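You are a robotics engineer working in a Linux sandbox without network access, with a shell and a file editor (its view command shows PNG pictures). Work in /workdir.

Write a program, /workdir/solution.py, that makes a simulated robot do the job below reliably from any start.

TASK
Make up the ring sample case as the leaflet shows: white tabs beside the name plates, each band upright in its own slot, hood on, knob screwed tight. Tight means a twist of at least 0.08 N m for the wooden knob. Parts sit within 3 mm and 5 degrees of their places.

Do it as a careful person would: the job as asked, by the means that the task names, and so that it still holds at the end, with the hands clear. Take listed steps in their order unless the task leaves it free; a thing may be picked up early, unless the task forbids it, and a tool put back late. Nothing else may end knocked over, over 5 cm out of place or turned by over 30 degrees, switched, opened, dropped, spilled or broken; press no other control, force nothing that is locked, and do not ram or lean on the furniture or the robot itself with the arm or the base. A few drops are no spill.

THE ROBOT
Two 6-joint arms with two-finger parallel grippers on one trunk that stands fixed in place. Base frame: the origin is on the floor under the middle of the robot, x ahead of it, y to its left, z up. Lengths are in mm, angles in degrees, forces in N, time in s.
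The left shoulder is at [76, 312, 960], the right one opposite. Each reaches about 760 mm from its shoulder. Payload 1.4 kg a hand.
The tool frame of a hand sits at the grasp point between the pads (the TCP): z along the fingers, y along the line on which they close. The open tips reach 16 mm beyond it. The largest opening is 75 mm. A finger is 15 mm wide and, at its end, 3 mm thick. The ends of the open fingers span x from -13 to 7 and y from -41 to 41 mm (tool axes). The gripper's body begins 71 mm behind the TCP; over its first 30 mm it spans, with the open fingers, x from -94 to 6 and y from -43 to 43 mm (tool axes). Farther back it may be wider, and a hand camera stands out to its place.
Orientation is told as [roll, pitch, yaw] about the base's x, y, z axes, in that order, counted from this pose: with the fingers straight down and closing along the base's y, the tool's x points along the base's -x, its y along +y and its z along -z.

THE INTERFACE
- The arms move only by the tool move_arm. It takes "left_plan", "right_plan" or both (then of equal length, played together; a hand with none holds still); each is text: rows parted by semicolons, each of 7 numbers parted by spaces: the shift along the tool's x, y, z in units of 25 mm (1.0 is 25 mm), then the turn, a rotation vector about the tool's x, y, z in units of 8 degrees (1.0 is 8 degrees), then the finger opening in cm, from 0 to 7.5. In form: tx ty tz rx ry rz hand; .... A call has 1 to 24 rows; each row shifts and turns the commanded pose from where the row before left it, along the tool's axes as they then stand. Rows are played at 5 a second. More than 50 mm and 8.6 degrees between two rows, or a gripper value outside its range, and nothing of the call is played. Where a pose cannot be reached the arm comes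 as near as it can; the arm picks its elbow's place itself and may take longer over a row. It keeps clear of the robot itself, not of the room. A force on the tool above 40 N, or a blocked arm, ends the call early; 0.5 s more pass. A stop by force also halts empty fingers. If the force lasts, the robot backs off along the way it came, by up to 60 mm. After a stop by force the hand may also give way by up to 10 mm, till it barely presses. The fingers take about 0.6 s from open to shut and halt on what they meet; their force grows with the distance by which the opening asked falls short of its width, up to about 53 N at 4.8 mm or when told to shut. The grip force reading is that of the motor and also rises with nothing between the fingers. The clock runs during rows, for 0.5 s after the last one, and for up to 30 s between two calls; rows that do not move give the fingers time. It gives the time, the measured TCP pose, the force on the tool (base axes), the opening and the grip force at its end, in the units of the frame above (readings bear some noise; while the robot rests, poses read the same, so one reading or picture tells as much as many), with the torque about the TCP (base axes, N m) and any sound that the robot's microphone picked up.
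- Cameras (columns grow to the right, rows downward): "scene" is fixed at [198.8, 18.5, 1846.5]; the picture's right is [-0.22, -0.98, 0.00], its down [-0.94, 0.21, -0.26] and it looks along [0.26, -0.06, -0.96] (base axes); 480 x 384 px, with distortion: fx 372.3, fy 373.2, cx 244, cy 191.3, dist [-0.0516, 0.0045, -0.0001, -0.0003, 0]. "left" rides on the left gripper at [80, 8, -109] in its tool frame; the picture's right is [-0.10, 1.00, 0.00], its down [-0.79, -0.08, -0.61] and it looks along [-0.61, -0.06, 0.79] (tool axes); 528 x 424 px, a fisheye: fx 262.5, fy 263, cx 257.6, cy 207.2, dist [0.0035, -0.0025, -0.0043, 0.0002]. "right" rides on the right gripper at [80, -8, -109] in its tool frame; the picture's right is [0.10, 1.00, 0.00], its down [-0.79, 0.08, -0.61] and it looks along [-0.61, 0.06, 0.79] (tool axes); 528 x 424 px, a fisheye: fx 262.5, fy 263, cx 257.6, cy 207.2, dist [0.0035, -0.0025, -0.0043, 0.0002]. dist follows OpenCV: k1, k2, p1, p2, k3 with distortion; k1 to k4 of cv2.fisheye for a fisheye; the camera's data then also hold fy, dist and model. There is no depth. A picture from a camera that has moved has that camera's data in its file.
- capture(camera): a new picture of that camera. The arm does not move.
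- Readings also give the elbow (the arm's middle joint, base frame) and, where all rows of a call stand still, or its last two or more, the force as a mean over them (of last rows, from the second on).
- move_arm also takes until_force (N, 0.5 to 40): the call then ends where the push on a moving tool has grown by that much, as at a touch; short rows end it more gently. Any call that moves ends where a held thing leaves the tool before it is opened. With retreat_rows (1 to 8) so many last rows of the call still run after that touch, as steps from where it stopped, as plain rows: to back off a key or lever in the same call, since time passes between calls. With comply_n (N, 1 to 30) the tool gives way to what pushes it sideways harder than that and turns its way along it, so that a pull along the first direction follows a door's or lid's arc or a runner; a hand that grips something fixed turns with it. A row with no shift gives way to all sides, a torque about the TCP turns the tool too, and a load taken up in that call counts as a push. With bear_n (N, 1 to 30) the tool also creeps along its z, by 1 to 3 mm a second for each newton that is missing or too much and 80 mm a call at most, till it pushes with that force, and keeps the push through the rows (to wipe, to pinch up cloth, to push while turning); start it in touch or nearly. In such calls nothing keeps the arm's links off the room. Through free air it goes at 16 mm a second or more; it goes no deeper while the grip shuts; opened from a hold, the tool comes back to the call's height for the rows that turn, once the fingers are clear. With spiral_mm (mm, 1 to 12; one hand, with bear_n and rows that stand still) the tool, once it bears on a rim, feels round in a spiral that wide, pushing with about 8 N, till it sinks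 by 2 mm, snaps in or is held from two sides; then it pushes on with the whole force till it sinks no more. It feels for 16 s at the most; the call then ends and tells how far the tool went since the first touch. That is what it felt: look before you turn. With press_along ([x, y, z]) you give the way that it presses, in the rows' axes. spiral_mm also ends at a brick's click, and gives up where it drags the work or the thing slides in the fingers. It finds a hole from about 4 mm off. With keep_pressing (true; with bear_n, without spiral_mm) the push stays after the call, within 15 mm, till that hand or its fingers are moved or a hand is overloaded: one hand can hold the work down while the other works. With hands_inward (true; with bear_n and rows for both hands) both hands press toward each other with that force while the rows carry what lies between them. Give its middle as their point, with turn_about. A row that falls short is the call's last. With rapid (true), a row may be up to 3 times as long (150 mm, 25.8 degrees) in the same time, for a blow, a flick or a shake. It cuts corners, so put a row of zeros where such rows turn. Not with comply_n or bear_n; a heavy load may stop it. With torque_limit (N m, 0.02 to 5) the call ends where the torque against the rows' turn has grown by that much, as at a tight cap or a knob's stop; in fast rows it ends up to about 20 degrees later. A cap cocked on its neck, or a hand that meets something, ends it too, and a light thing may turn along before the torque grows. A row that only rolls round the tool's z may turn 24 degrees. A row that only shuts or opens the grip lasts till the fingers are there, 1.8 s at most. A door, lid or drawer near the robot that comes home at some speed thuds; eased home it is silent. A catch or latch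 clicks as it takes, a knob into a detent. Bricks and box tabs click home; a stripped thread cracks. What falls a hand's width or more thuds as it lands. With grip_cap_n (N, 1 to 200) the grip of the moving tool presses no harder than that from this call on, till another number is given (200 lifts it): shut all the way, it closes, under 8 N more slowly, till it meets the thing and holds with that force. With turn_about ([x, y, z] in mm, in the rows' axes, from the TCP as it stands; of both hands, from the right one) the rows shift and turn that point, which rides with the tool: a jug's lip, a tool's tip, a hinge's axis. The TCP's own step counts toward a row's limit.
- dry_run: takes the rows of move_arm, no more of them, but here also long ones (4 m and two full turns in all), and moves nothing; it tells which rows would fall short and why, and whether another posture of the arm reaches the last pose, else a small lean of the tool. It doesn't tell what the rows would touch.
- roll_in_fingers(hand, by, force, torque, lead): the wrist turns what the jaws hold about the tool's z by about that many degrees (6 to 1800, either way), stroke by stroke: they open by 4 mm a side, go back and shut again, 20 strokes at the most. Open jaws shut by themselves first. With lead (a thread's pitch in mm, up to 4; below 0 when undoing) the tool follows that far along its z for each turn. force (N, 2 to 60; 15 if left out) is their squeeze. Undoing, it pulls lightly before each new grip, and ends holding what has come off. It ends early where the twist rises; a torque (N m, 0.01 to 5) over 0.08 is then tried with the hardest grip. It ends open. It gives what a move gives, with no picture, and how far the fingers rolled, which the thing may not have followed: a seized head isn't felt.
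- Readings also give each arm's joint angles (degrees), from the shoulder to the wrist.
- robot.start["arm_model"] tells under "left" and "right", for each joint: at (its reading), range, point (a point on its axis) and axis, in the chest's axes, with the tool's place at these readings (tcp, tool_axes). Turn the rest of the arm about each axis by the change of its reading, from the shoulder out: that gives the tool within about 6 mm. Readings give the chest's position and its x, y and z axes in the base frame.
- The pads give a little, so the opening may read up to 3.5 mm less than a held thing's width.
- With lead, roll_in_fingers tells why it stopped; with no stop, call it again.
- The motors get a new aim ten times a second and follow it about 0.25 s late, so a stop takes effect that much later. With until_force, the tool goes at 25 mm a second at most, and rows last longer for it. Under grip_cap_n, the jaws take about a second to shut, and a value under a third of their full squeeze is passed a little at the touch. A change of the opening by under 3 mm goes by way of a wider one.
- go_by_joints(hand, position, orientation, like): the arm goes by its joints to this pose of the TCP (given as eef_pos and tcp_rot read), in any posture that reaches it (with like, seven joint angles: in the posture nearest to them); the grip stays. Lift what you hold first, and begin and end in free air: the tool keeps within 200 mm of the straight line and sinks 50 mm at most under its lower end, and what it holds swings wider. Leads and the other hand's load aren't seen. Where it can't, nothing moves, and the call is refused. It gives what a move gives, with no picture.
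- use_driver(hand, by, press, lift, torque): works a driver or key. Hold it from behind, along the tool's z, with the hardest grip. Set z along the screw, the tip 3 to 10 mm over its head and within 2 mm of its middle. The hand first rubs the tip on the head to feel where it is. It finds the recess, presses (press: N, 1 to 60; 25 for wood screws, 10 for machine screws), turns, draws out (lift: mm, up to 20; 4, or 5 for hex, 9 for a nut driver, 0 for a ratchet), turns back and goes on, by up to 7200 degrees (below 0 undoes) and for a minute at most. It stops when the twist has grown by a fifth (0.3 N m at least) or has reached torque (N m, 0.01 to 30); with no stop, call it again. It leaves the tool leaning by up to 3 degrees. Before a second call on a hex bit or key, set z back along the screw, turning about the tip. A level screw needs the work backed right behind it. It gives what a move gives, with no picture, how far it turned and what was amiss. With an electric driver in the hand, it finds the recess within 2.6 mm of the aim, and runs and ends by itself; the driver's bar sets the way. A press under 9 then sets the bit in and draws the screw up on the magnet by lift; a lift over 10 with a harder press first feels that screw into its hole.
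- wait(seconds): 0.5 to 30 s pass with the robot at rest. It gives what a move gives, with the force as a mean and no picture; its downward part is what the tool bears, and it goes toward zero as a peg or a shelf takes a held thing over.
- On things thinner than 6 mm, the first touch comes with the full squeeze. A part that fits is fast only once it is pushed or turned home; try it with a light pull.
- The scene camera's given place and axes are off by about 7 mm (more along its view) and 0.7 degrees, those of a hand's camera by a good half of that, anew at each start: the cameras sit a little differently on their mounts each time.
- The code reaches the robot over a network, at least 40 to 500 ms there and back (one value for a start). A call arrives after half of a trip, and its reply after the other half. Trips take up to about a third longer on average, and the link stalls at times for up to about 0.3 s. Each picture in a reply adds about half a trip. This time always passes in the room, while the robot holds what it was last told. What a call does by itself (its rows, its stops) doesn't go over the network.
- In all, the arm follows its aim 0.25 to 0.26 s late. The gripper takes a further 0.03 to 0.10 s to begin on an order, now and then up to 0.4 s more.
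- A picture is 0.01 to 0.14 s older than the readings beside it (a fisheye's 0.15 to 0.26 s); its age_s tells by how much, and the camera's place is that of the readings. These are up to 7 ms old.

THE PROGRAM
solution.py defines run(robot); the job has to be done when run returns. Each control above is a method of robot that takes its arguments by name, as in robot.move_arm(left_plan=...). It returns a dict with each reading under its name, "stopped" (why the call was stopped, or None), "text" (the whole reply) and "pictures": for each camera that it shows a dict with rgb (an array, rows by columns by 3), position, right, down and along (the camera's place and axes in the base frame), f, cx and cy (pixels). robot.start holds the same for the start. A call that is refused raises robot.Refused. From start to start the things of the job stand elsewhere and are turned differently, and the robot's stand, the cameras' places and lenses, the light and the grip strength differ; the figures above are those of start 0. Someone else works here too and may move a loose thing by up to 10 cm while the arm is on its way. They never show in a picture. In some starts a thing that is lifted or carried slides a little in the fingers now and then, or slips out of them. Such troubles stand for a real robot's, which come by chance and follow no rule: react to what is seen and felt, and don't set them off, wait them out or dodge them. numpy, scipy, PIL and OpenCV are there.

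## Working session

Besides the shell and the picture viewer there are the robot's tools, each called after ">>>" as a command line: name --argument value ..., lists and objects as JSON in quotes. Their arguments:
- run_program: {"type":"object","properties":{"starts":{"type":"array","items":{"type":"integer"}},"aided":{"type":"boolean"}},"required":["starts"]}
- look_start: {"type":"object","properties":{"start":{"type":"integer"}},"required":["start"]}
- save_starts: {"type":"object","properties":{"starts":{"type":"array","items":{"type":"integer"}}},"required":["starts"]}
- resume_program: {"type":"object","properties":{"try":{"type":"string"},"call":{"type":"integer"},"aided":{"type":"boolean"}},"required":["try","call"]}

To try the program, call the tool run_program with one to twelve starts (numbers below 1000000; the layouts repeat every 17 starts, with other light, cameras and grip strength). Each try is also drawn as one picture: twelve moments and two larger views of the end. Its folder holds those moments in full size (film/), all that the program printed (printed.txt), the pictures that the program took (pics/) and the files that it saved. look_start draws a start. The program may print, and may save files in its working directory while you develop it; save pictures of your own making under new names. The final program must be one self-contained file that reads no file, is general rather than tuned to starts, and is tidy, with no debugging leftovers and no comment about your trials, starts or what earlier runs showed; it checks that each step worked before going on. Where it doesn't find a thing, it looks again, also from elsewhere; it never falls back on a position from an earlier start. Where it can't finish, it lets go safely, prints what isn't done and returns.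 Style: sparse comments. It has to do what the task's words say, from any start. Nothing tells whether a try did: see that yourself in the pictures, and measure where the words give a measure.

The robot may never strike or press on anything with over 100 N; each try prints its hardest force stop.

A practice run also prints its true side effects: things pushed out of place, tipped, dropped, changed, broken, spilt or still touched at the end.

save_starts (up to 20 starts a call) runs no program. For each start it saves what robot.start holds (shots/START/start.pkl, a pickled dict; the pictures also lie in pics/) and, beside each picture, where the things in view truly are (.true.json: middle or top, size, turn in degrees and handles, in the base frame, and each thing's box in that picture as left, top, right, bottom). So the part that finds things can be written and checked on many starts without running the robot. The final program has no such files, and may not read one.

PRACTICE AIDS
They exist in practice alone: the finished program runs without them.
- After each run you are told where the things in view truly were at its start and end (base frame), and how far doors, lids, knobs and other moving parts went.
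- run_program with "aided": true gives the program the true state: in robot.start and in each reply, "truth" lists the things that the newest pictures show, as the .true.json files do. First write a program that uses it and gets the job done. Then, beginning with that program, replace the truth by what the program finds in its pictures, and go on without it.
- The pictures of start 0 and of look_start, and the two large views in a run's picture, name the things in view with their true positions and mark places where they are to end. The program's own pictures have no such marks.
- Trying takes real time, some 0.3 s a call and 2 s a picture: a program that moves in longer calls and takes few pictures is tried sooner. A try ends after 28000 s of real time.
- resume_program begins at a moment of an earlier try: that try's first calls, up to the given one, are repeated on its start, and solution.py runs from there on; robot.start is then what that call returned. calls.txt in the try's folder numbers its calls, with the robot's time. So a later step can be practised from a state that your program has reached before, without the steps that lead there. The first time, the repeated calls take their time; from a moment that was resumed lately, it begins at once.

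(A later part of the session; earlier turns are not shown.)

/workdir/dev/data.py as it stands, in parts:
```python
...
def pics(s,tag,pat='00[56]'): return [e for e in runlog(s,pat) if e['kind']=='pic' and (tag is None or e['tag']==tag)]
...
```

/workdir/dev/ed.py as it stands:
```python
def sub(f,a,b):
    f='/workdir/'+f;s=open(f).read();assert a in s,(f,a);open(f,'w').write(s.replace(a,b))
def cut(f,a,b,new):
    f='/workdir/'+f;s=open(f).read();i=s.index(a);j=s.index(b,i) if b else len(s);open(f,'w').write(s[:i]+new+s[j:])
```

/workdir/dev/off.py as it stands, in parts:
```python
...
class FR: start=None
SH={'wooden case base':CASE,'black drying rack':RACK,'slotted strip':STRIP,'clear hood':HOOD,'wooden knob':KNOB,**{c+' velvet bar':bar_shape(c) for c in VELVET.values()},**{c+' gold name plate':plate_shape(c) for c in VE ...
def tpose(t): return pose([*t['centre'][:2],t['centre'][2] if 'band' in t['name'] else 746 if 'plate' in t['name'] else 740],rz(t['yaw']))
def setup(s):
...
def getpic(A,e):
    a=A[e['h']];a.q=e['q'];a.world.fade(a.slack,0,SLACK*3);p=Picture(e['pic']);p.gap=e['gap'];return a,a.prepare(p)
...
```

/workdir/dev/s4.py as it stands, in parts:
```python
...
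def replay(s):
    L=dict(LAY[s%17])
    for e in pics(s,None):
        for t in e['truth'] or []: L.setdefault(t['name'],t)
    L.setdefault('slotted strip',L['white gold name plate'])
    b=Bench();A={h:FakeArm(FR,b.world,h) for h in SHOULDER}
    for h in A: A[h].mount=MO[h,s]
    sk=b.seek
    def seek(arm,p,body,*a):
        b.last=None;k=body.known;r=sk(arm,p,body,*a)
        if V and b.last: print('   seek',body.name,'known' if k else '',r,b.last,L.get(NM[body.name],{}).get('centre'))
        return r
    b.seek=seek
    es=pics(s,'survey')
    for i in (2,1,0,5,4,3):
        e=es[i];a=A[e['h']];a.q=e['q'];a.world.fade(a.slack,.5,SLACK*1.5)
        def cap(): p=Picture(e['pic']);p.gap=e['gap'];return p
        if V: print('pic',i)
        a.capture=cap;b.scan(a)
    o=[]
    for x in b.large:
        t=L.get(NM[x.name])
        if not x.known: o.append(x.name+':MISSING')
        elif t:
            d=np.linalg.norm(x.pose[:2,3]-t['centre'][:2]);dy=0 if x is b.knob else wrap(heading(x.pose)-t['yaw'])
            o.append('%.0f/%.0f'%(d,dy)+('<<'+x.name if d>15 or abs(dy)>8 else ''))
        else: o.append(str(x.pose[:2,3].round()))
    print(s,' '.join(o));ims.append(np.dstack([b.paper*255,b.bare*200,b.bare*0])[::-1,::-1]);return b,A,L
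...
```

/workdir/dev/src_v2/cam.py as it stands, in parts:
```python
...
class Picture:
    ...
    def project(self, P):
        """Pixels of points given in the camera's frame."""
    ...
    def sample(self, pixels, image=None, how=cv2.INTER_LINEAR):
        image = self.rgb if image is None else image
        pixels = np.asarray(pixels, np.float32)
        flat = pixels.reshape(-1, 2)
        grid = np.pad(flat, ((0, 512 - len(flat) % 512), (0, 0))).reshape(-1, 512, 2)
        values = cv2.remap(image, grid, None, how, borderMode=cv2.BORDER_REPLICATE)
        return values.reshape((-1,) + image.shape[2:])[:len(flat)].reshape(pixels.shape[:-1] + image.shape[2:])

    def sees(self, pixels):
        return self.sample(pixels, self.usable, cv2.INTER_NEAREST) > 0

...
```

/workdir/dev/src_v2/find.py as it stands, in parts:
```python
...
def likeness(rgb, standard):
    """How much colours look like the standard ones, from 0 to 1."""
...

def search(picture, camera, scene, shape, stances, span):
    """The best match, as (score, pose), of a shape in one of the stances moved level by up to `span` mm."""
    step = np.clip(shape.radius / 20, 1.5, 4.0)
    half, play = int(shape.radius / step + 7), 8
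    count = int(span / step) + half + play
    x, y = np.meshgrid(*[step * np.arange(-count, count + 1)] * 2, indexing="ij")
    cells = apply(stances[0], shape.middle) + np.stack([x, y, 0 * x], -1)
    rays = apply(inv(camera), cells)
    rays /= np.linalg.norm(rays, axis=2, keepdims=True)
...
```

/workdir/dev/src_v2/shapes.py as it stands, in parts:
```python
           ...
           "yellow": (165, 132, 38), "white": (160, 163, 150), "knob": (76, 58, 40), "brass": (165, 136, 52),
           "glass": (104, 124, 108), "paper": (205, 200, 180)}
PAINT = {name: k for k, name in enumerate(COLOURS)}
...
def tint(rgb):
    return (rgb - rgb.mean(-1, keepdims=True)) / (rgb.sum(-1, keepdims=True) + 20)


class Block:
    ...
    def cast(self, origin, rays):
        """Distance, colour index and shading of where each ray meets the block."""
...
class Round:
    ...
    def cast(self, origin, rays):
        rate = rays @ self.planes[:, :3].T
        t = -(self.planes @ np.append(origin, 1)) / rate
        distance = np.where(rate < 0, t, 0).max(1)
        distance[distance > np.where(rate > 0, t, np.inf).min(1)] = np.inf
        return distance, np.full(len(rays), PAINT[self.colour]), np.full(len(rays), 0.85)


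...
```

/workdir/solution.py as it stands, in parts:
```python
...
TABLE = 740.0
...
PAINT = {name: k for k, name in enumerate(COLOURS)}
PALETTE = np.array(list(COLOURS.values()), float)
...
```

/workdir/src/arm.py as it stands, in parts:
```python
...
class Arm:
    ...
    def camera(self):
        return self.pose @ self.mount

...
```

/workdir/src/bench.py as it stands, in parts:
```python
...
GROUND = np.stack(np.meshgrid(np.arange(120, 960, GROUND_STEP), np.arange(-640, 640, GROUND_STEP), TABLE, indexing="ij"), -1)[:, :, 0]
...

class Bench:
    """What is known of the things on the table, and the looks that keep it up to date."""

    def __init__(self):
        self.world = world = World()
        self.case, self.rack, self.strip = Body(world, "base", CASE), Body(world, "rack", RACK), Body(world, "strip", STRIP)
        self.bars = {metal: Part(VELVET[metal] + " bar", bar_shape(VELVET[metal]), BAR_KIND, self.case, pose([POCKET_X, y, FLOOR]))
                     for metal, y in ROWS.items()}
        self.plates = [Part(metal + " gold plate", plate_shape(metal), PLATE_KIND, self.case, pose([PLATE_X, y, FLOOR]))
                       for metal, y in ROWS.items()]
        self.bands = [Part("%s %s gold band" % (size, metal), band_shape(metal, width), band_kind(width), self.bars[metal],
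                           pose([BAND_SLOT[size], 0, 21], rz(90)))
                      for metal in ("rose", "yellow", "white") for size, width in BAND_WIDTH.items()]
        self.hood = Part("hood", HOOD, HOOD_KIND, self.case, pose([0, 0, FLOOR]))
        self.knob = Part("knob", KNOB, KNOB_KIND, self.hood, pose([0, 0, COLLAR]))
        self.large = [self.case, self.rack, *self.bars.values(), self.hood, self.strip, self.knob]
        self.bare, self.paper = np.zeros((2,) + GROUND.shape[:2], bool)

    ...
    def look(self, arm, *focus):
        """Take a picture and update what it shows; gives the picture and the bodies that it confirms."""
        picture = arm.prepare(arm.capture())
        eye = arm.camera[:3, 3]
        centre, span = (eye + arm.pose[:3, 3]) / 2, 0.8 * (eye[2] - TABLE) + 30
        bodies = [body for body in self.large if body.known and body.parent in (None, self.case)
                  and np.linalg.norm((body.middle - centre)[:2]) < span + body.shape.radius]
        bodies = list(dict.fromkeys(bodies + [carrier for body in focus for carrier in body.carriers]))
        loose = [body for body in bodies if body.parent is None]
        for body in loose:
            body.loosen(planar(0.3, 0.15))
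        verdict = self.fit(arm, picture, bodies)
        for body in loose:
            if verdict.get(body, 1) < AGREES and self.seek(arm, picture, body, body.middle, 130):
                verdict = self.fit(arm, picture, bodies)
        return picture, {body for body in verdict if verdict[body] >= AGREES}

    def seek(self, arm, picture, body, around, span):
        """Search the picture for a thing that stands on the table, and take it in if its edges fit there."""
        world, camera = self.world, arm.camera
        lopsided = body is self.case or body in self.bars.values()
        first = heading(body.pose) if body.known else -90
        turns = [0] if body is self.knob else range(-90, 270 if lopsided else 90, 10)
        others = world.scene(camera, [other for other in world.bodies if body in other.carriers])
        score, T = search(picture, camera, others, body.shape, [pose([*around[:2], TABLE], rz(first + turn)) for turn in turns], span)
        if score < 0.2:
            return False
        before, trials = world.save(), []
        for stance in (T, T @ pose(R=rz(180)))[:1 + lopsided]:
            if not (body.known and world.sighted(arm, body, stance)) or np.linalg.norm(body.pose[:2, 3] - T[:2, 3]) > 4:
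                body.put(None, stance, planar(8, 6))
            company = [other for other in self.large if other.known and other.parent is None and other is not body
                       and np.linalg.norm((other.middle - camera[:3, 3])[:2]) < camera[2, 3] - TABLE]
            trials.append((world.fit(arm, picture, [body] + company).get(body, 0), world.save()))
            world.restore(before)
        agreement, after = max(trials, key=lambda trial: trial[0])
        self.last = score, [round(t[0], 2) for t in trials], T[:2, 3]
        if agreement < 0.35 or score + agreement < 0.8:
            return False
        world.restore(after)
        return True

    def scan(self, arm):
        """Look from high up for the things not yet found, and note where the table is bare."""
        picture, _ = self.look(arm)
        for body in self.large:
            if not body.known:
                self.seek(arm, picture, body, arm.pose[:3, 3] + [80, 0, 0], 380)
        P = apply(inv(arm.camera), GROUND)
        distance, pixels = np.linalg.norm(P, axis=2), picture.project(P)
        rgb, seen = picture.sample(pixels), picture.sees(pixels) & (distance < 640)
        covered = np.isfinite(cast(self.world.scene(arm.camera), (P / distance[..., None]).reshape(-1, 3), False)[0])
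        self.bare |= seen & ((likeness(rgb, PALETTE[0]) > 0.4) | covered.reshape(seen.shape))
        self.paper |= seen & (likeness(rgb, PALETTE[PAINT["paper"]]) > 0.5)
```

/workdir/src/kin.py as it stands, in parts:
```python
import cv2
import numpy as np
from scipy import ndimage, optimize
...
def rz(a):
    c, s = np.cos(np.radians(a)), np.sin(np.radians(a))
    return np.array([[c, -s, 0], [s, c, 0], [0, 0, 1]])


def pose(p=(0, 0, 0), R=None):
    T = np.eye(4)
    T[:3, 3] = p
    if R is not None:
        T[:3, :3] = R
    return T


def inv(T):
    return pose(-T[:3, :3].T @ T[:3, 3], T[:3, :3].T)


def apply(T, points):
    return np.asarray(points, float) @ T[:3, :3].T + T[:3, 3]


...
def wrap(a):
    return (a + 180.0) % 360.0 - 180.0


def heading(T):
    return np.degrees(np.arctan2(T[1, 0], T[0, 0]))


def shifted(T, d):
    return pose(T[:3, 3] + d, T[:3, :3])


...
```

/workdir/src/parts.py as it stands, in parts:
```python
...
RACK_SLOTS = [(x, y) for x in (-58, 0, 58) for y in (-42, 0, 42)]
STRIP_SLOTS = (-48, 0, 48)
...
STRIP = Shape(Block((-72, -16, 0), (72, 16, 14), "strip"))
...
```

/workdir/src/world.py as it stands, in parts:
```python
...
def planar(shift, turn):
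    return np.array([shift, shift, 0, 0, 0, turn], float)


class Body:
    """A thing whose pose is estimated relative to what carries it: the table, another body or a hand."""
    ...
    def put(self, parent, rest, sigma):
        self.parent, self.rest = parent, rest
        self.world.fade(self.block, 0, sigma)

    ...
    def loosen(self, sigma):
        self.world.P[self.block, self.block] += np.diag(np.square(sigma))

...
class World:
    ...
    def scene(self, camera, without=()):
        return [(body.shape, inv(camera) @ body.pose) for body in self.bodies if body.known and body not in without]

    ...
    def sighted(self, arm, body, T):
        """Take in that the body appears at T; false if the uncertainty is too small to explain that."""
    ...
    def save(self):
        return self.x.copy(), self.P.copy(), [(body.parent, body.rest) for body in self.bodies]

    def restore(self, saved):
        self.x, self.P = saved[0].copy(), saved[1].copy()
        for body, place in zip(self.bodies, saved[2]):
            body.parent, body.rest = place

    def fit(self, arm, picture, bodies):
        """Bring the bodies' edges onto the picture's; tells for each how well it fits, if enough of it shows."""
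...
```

```bash
cd /workdir/dev; export OMP_NUM_THREADS=1; python - <<'E'
from ed import *
cut('src/find.py','def search(',None,'''def search(picture, camera, scene, shape, stances, span, on_table=True):
    """The best match, as (score, pose), of a shape in one of the stances moved level by up to `span` mm."""
    step = np.clip(shape.radius / 20, 1.5, 4.0)
    half, play = int(shape.radius / step + 7), 8
    count = int(span / step) + half + play
    x, y = np.meshgrid(*[step * np.arange(-count, count + 1)] * 2, indexing="ij")
    cells = apply(stances[0], shape.middle) + np.stack([x, y, 0 * x], -1)
    rays = apply(inv(camera), cells)
    rays /= np.linalg.norm(rays, axis=2, keepdims=True)
    pixels = picture.project(rays)
    rgb, seen = picture.sample(pixels, cv2.GaussianBlur(picture.rgb, (0, 0), 0.8)), picture.sees(pixels)
    known = cast(scene, rays.reshape(-1, 3), through_glass=False)[1].reshape(x.shape)
    explained = likeness(rgb, PALETTE[known])
    vacant = known == 0 if on_table else 1 - 0.8 * explained ** 2

    @cache
    def evidence(paint):
        like = likeness(rgb, PALETTE[paint]) * vacant if paint else explained
        return np.float32((1.7 * like - 0.7) * seen)

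    def match(T, i, j):
        paint = cast([(shape, inv(camera) @ T)], rays[i - half:i + half + 1, j - half:j + half + 1].reshape(-1, 3),
                     through_glass=False)[1].reshape(2 * half + 1, -1)
        away = ndimage.distance_transform_cdt(paint == 0)
        paint[(away == 1) | (away > 3) | (paint == PAINT["hollow"])] = -1
        score, total, reach = 0, 0, half + play
        for k, cover in zip(*np.unique(paint[paint >= 0], return_counts=True)):
            around = evidence(k)[i - reach:i + reach + 1, j - reach:j + reach + 1]
            score = score + cv2.matchTemplate(around, np.float32(paint == k), cv2.TM_CCORR) * cover ** -0.65
            total += cover ** 0.35
        shift = step * (np.array(np.unravel_index(score.argmax(), score.shape)) - play)
        return score.max() / total, shifted(T, np.append(shift, 0))

    own = evidence(PAINT[shape.colour]) - 0.5 * ~seen
    size = np.sqrt(np.prod(np.sort(shape.hi - shape.lo)[1:])) / step / 3
    blobs = ndimage.gaussian_filter(own, size) - 0.7 * ndimage.gaussian_filter(own, 2.2 * size)
    blobs[np.hypot(x, y) > span] = -np.inf
    tops = np.argwhere(np.isfinite(blobs) & (blobs == ndimage.maximum_filter(blobs, play)))
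    tops = tops[np.argsort(-blobs[tuple(tops.T)])[:3]]
    return max((match(shifted(T, (cells[i, j] - apply(T, shape.middle)) * [1, 1, 0]), i, j)
                for i, j in tops for T in stances), key=lambda found: found[0])


def colours_on(picture, scene, shape, T, colour):
    """The picture's colours where a shape, posed in the camera's frame, should show the given one."""
    pixels = picture.project(apply(T, shape.vertices))
    lo, hi = np.clip(pixels.min(0), 0, None), np.clip(pixels.max(0), 0, [picture.width, picture.height])
    grid = np.stack(np.meshgrid(*(np.arange(a, b) for a, b in zip(lo, hi))), -1).reshape(-1, 2)
    grid = grid[picture.sees(grid)]
    rays = picture.rays(grid)
    distance, paint, _ = cast([(shape, T)], rays)
    k = np.flatnonzero(paint == PAINT[colour])
    return picture.sample(grid[k[cast(scene, rays[k])[0] > distance[k] - 0.5]])
''')
sub('src/kin.py','import cv2\n','from functools import cache\n\nimport cv2\n')
sub('src/world.py','_spread','spread')
sub('src/bench.py','''            body.loosen(planar(0.3, 0.15))
''','''            body.loosen(planar(0.3, 0.15))
            if self.world.spread(arm, body) * np.linalg.norm(body.middle - eye) > 6:
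                score, T = self.search(arm, picture, body, [body.pose @ pose(R=rz(turn)) for turn in (-8, -4, 0, 4, 8)], 70)
                if score > 0.3:
                    self.world.sighted(arm, body, T)
''')
cut('src/bench.py','    def seek(','    def scan','''    def search(self, arm, picture, body, stances, span, **options):
        others = self.world.scene(arm.camera, [other for other in self.world.bodies if body in other.carriers])
        return search(picture, arm.camera, others, body.shape, stances, span, **options)

    def shows(self, arm, picture, body, colour):
        """How much the body's patch of that colour looks like it; 0 if it is hidden."""
        rgb = colours_on(picture, self.world.scene(arm.camera), body.shape, inv(arm.camera) @ body.pose, colour)
        return likeness(rgb, PALETTE[PAINT[colour]]).sum() / (len(rgb) + 8)

    def seek(self, arm, picture, body, around, span):
        """Search the picture for a thing that stands on the table, and take it in if its edges fit there."""
        world, eye = self.world, arm.camera[:3, 3]
        tabbed = body in self.bars.values()
        lopsided = tabbed or body is self.case
        first = heading(body.pose) if body.known else -90
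        turns = [0] if body is self.knob else range(-90, 270 if lopsided else 90, 10)
        score, T = self.search(arm, picture, body, [pose([*around[:2], TABLE], rz(first + turn)) for turn in turns], span)
        if score < 0.22:
            return False
        company = [other for other in self.large if other.known and other.parent is None and other is not body
                   and np.linalg.norm((other.middle - eye)[:2]) < eye[2] - TABLE]
        before, trials = world.save(), []
        for stance in (T, T @ pose(R=rz(180)))[:1 + lopsided]:
            body.put(None, stance, planar(6, 5))
            agreement = world.fit(arm, picture, [body] + company).get(body, 0)
            body.put(None, body.pose, planar(40, 20))
            world.sighted(arm, body, body.pose)
            world.fit(arm, picture, [body])
            trials.append((agreement * (not tabbed or self.shows(arm, picture, body, "tab") > 0.35), world.save()))
            world.restore(before)
        agreement, after = max(trials, key=lambda trial: trial[0])
        self.last = score, [float(round(t[0], 2)) for t in trials], T[:2, 3]
        if agreement < 0.35 or score + agreement < 0.8:
            return False
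        world.restore(after)
        return True

''')
cut('src/bench.py','        company = [other','            trials.append','''        before, trials = world.save(), []
        for stance in (T, T @ pose(R=rz(180)))[:1 + lopsided]:
            body.put(None, stance, planar(60, 30))
            world.sighted(arm, body, stance)
            agreement = world.fit(arm, picture, [body]).get(body, 0)
''')
sub('src/bench.py','world, eye = self.world, arm.camera[:3, 3]','world = self.world')
sub('dev/s4.py',"dy=0 if x is b.knob else wrap(heading(x.pose)-t['yaw'])","dy=0 if x is b.knob else wrap(2*(heading(x.pose)-t['yaw']))/2 if x is b.hood else wrap(heading(x.pose)-t['yaw'])")
E
time (python s4.py 17 18 19 20 21 22 23 24 > /tmp/a.txt &  python s4.py 25 26 27 28 29 30 31 32 33 >/tmp/b.txt; wait; cat /tmp/a.txt /tmp/b.txt)
```

```text
17 11/-2 18/-3<<rack green bar:MISSING 16/-3<<red bar 13/-2 11/-1 10/-0 knob:MISSING
18 10/-0 9/1 green bar:MISSING 7/0 8/1 10/0 12/-0 12/0
19 8/-1 10/-2 7/-1 7/-2 4/-1 13/-1 9/3 12/0
20 3/-1 0/-1 green bar:MISSING 1/-1 blue bar:MISSING 4/-0 5/-1 4/0
21 2/-0 3/-0 1/-0 3/-0 2/-0 5/-0 4/4 11/0
22 9/-1 8/-0 8/-1 7/-0 7/-0 [ 295. -234.] 9/0 [ 456. -157.]
23 9/-0 12/-0 green bar:MISSING 8/-1 8/-1 9/-0 12/-1 12/0
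24 6/1 11/1 green bar:MISSING red bar:MISSING 9/2 [ 280. -228.] 8/2 [460.  90.]
25 8/-1 3/-1 4/-2 3/-2 0/-2 22/2<<hood 25/2<<strip 11/0
26 12/-2 18/-1<<rack 18/-2<<green bar 12/-2 blue bar:MISSING 13/-2 18/-2<<strip 18/0<<knob
27 8/-0 13/0 green bar:MISSING 13/0 blue bar:MISSING 6/0 6/0 6/0
28 12/-2 17/-1<<rack green bar:MISSING 15/-1<<red bar blue bar:MISSING 9/-1 11/-1 15/0<<knob
29 5/0 7/0 2/1 5/0 5/1 2/0 4/0 [ 543. -177.]
30 5/1 7/-0 6/1 7/-0 8/-0 3/0 4/0 5/0
31 4/1 6/0 green bar:MISSING 8/1 blue bar:MISSING 2/1 1/1 1/0
32 10/1 12/1 9/2 8/2 14/2 14/1 18/1<<strip 16/0<<knob
33 17/-2<<base 23/-3<<rack green bar:MISSING 14/-2 23/-2<<blue bar 14/-2 20/-2<<strip 18/0<<knob
real	1m16.004s
user	2m20.254s
sys	0m1.470s
```

```bash
cd /workdir/dev; export OMP_NUM_THREADS=1; python - <<'E'
from ed import *
cut('src/bench.py','    def shows(','    def seek','''    def colours(self, arm, picture, body, colour):
        return colours_on(picture, self.world.scene(arm.camera), body.shape, inv(arm.camera) @ body.pose, colour)

    def shows_tab(self, arm, picture, bar):
        rgb = self.colours(arm, picture, bar, "tab")
        return np.sum(rgb.min(1) > 75) > 0.5 * len(rgb) + 5

''')
sub('src/bench.py','self.shows(arm, picture, body, "tab") > 0.35','self.shows_tab(arm, picture, body)')
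E
time (python s4.py 17 18 19 20 21 22 23 24 > /tmp/a.txt &  python s4.py 25 26 27 28 29 30 31 32 33 >/tmp/b.txt; wait; cat /tmp/a.txt /tmp/b.txt | grep MISS); python s4.py -v 17 25 33;  python s4.py 26 27 28 29 30 31 >/dev/null
```

```text
17 11/-2 18/-2<<rack green bar:MISSING 17/-3<<red bar 14/-2 12/-1 10/0 knob:MISSING
24 6/1 11/1 green bar:MISSING red bar:MISSING 9/2 [ 280. -228.] 8/2 [460.  90.]
pic 2
   seek base  True (np.float64(0.44113974489871005), [0.79, 0.56], array([454.72,  26.7 ])) [467.0, 6.0, 750.0]
   seek rack  True (np.float64(0.5066552120341574), [0.54], array([563.21, 322.98])) [550.0, 316.0, 747.0]
   seek red bar  False (np.float64(0.3634817855184639), [0.0, 0.0], array([348.03, 371.58])) [342.0, 375.0, 750.0]
   seek blue bar  True (np.float64(0.49134569460137256), [0.79, 0.0], array([410.68, 268.21])) [401.0, 269.0, 750.0]
   seek hood  True (np.float64(0.3567651279862485), [0.66], array([ 456.09, -245.98])) [430.0, -240.0, 768.0]
pic 1
   seek red bar  True (np.float64(0.46999796260842436), [0.74, 0.0], array([357.23, 371.39])) [342.0, 375.0, 750.0]
   seek strip  False (np.float64(0.2383417653325171), [0.0], array([593.25, 142.64])) [580.0, -268.0, 747.0]
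pic 0
pic 5
pic 4
pic 3
   seek strip  True (np.float64(0.2608784264599014), [0.68], array([ 583.91, -280.1 ])) [580.0, -268.0, 747.0]
17 11/-2 18/-2<<rack green bar:MISSING 17/-3<<red bar 14/-2 12/-1 10/0 knob:MISSING
pic 2
   seek base  True (np.float64(0.5907588959998584), [0.88, 0.68], array([377.21,  84.41])) [395.0, 105.0, 750.0]
   seek rack  True (np.float64(0.4357674670955191), [0.6], array([516.69, 375.85])) [533.0, 360.0, 747.0]
   seek green bar  True (np.float64(0.4617827411787585), [0.71, 0.0], array([365.27, 303.98])) [381.0, 302.0, 750.0]
   seek blue bar  False (np.float64(0.2336200239591003), [0.0, 0.0], array([364.84, 445.22])) [383.0, 442.0, 750.0]
   seek hood  True (np.float64(0.4541210747571615), [0.69], array([ 375.97, -160.75])) [367.0, -161.0, 768.0]
   seek knob  True (np.float64(0.3510346315637671), [0.89], array([551.68,  37.25])) [548.0, 22.0, 752.0]
pic 1
   seek red bar  True (np.float64(0.4470191720752922), [0.8, 0.0], array([290.34, 445.86])) [297.0, 443.0, 750.0]
   seek blue bar  True (np.float64(0.36302861054974317), [0.64, 0.0], array([378.24, 448.9 ])) [383.0, 442.0, 750.0]
   seek strip  False (np.float64(0.24439989646127316), [0.0], array([554.32, 186.27])) [528.0, -150.0, 747.0]
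pic 0
pic 5
pic 4
   seek strip  True (np.float64(0.27411853814496284), [0.85], array([ 516.74, -155.14])) [528.0, -150.0, 747.0]
pic 3
   seek hood known True (np.float64(0.5876351792754112), [0.58], array([ 349.39, -146.63])) [367.0, -161.0, 768.0]
   seek strip known True (np.float64(0.39646516337125914), [0.83], array([ 511.22, -129.37])) [528.0, -150.0, 747.0]
25 8/-1 3/-1 3/-2 3/-2 0/-2 22/2<<hood 25/2<<strip 11/0
pic 2
   seek base  True (np.float64(0.5306398622632966), [0.78, 0.58], array([448.33,  59.49])) [451.0, 38.0, 750.0]
   seek rack  True (np.float64(0.48704479196049205), [0.59], array([517.6 , 254.31])) [490.0, 249.0, 747]
   seek green bar  True (np.float64(0.5203420974687136), [0.6, 0.0], array([356.48, 214.27])) [335.0, 211.0, 750.0]
   seek hood  True (np.float64(0.4574504010080112), [0.46], array([ 362.55, -238.83])) [342.0, -238.0, 768.0]
pic 1
   seek blue bar  True (np.float64(0.38170616826951337), [0.74, 0.0], array([356.79, 396.23])) [338.0, 395.0, 750.0]
pic 0
   seek strip  False (np.float64(0.24074172861267074), [0.0], array([597.53, 425.61])) [490.0, -270.0, 760.0]
pic 5
   seek red bar  True (np.float64(0.27803218844494204), [0.83, 0.0], array([255.05, 231.25])) [239.0, 240.0, 750.0]
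   seek strip  True (np.float64(0.3935272588281932), [0.78], array([ 499.46, -293.51])) [490.0, -270.0, 760.0]
   seek knob  True (np.float64(0.29416035003868823), [0.93], array([ 475.57, -156.95])) [467.0, -137.0, 752.0]
pic 4
pic 3
33 19/-2<<base 25/-3<<rack 19/-3<<green bar 17/-2<<red bar 25/-2<<blue bar 15/-2<<hood 21/-2<<strip 20/0<<knob
real	1m2.427s
user	1m57.296s
sys	0m1.381s
```

View /workdir/dev/a.png

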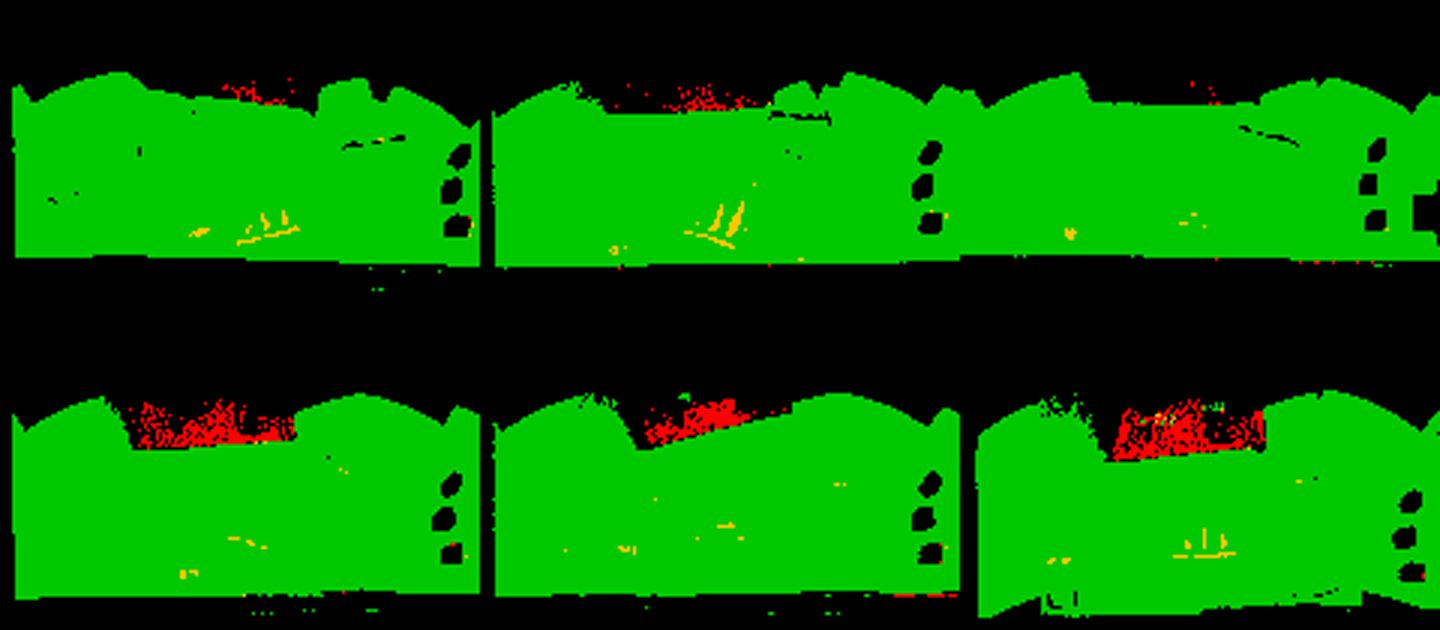

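```bash
cd /workdir/dev; export OMP_NUM_THREADS=1; python - <<'E'
from ed import *
sub('src/bench.py',"self.bare, self.paper = np.zeros((2,) + GROUND.shape[:2], bool)","""self.bare = np.zeros(GROUND.shape[:2], bool)
        self.stores = [Store(self.strip, self.plates, [pose([x, 0, 6]) for x in STRIP_SLOTS]),
                       Store(self.rack, self.bands, [pose([x, y, 16]) for x, y in RACK_SLOTS])]""")
sub('src/bench.py','''        self.paper |= seen & (likeness(rgb, PALETTE[PAINT["paper"]]) > 0.5)\n''','')
sub('src/shapes.py',', "paper": (205, 200, 180)','')
sub('src/bench.py','class Bench:','''class Store:
    """The rack or the strip, with the evidence on which part stands in which slot."""

    def __init__(self, body, parts, slots):
        self.body, self.parts, self.slots = body, parts, slots
        self.misfit, self.looks = np.zeros((len(parts), len(slots))), np.zeros(len(slots))
        self.taken = set()

    def study(self, picture, camera):
        metals = {part.shape.colour: tint(PALETTE[PAINT[part.shape.colour]]) for part in self.parts}
        stand = inv(camera) @ self.body.pose
        for j, slot in enumerate(self.slots):
            patches = [colours_on(picture, [(self.body.shape, stand)], part.shape, stand @ slot, part.shape.colour)
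                       for part in self.parts]
            outline = picture.project(apply(stand @ slot, self.parts[0].shape.vertices))
            if min(map(len, patches)) < 20 or not picture.sees(outline).all():
                continue
            self.looks[j] += 1
            rgb = min(patches, key=len)
            hue = np.median(tint(rgb[rgb[:, 0] >= np.percentile(rgb[:, 0], 65)]), 0)
            for i, (part, rgb) in enumerate(zip(self.parts, patches)):
                metallic = np.clip(np.maximum((rgb[:, 0] - 55) / 30, (tint(rgb)[:, 0] - 0.01) / 0.1), 0, 1)
                self.misfit[i, j] += 20 * np.linalg.norm((hue - metals[part.shape.colour]) * [1, 3, 1])
                self.misfit[i, j] -= np.sum(metallic - 0.55) / max(map(len, patches))

    def assign(self):
        for part, j in zip(self.parts, optimize.linear_sum_assignment(self.misfit)[1]):
            if part not in self.taken:
                part.put(self.body, self.slots[j], [0.5, 0.5, 0.3, 1, 0, 1])

    def felt(self, part, width):
        """Take in the width that the fingers found where the part was thought to stand."""
        j = [slot is part.rest for slot in self.slots].index(True)
        self.misfit[:, j] += [3 * (abs(other.kind.widths[0] - width) > 1.25) for other in self.parts]
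        self.assign()


class Bench:''')
E
cat > s5.py <<'E'
from off import *
import sys
def tn(p): return p.name.replace('gold plate','gold name plate')
for s,pat,tags in [(s,'00[56]',['survey']) for s in range(17,34)]+[(s,'008',None) for s in (19,21,22,25)]:
    W,A,B=setup(s);b=Bench();o=[]
    if 'slotted strip' not in B:
        B['slotted strip']=x=Body(W,'slotted strip',STRIP);x.put(None,shifted(B['white gold name plate'].pose,[0,0,-6]),planar(1,1))
    for e in pics(s,None,pat):
        if e['tag']=='scene' or (tags and e['tag'] not in tags): continue
        for st,n in zip(b.stores,('slotted strip','black drying rack')):
            x=B[n];a,p=getpic(A,e)
            if np.linalg.norm(x.middle-a.camera[:3,3])>(480 if tags else 260): continue
            sv=W.save();T0=x.pose
            sc,T=search(p,a.camera,[],x.shape,[x.pose@pose(R=rz(t)) for t in (-6,-3,0,3,6)],60)
            if sc<.25: continue
            x.put(None,T,planar(6,4));ag=W.fit(a,p,[x]).get(x,0)
            if ag>.35:
                st.body=x;st.misfit*=0;st.looks*=0;st.study(p,a.camera)
                if st.looks.all():
                    J=optimize.linear_sum_assignment(st.misfit)[1]
                    true=[int(np.argmin([np.linalg.norm((T0@S)[:2,3]-LAY[s%17][tn(q)]['centre'][:2]) for S in st.slots])) if tn(q) in LAY[s%17] else -1 for q in st.parts]
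                    wrong=[i for i in range(len(J)) if true[i]>=0 and J[i]!=true[i]]
                    col=[i for i in wrong if J[i] in true and st.parts[true.index(J[i])].shape.colour!=st.parts[i].shape.colour]
                    o.append('%s%d/%d'%(n[0],len(wrong),len(col)))
            W.restore(sv)
    print(s,pat,' '.join(o))
E
time python s5.py
```

```text
17 00[56] 
18 00[56] 
19 00[56] b2/0 b0/0 s0/0 s0/0 s0/0
20 00[56] s0/0
21 00[56] 
22 00[56] b0/0
23 00[56] b0/0
24 00[56] b2/0 b0/0 s0/0 s0/0
25 00[56] b2/0
26 00[56] 
27 00[56] 
28 00[56] 
29 00[56] b6/0 b0/0 s0/0
30 00[56] b6/0 s0/0 s0/0 s0/0
31 00[56] s0/0 s0/0
32 00[56] s0/0
33 00[56] b2/0 b2/0 s0/0 s0/0
19 008 
21 008 s0/0 s0/0 s0/0
22 008 b0/0
25 008 s0/0 s0/0 s0/0
real	0m18.497s
user	0m16.895s
sys	0m1.465s
```

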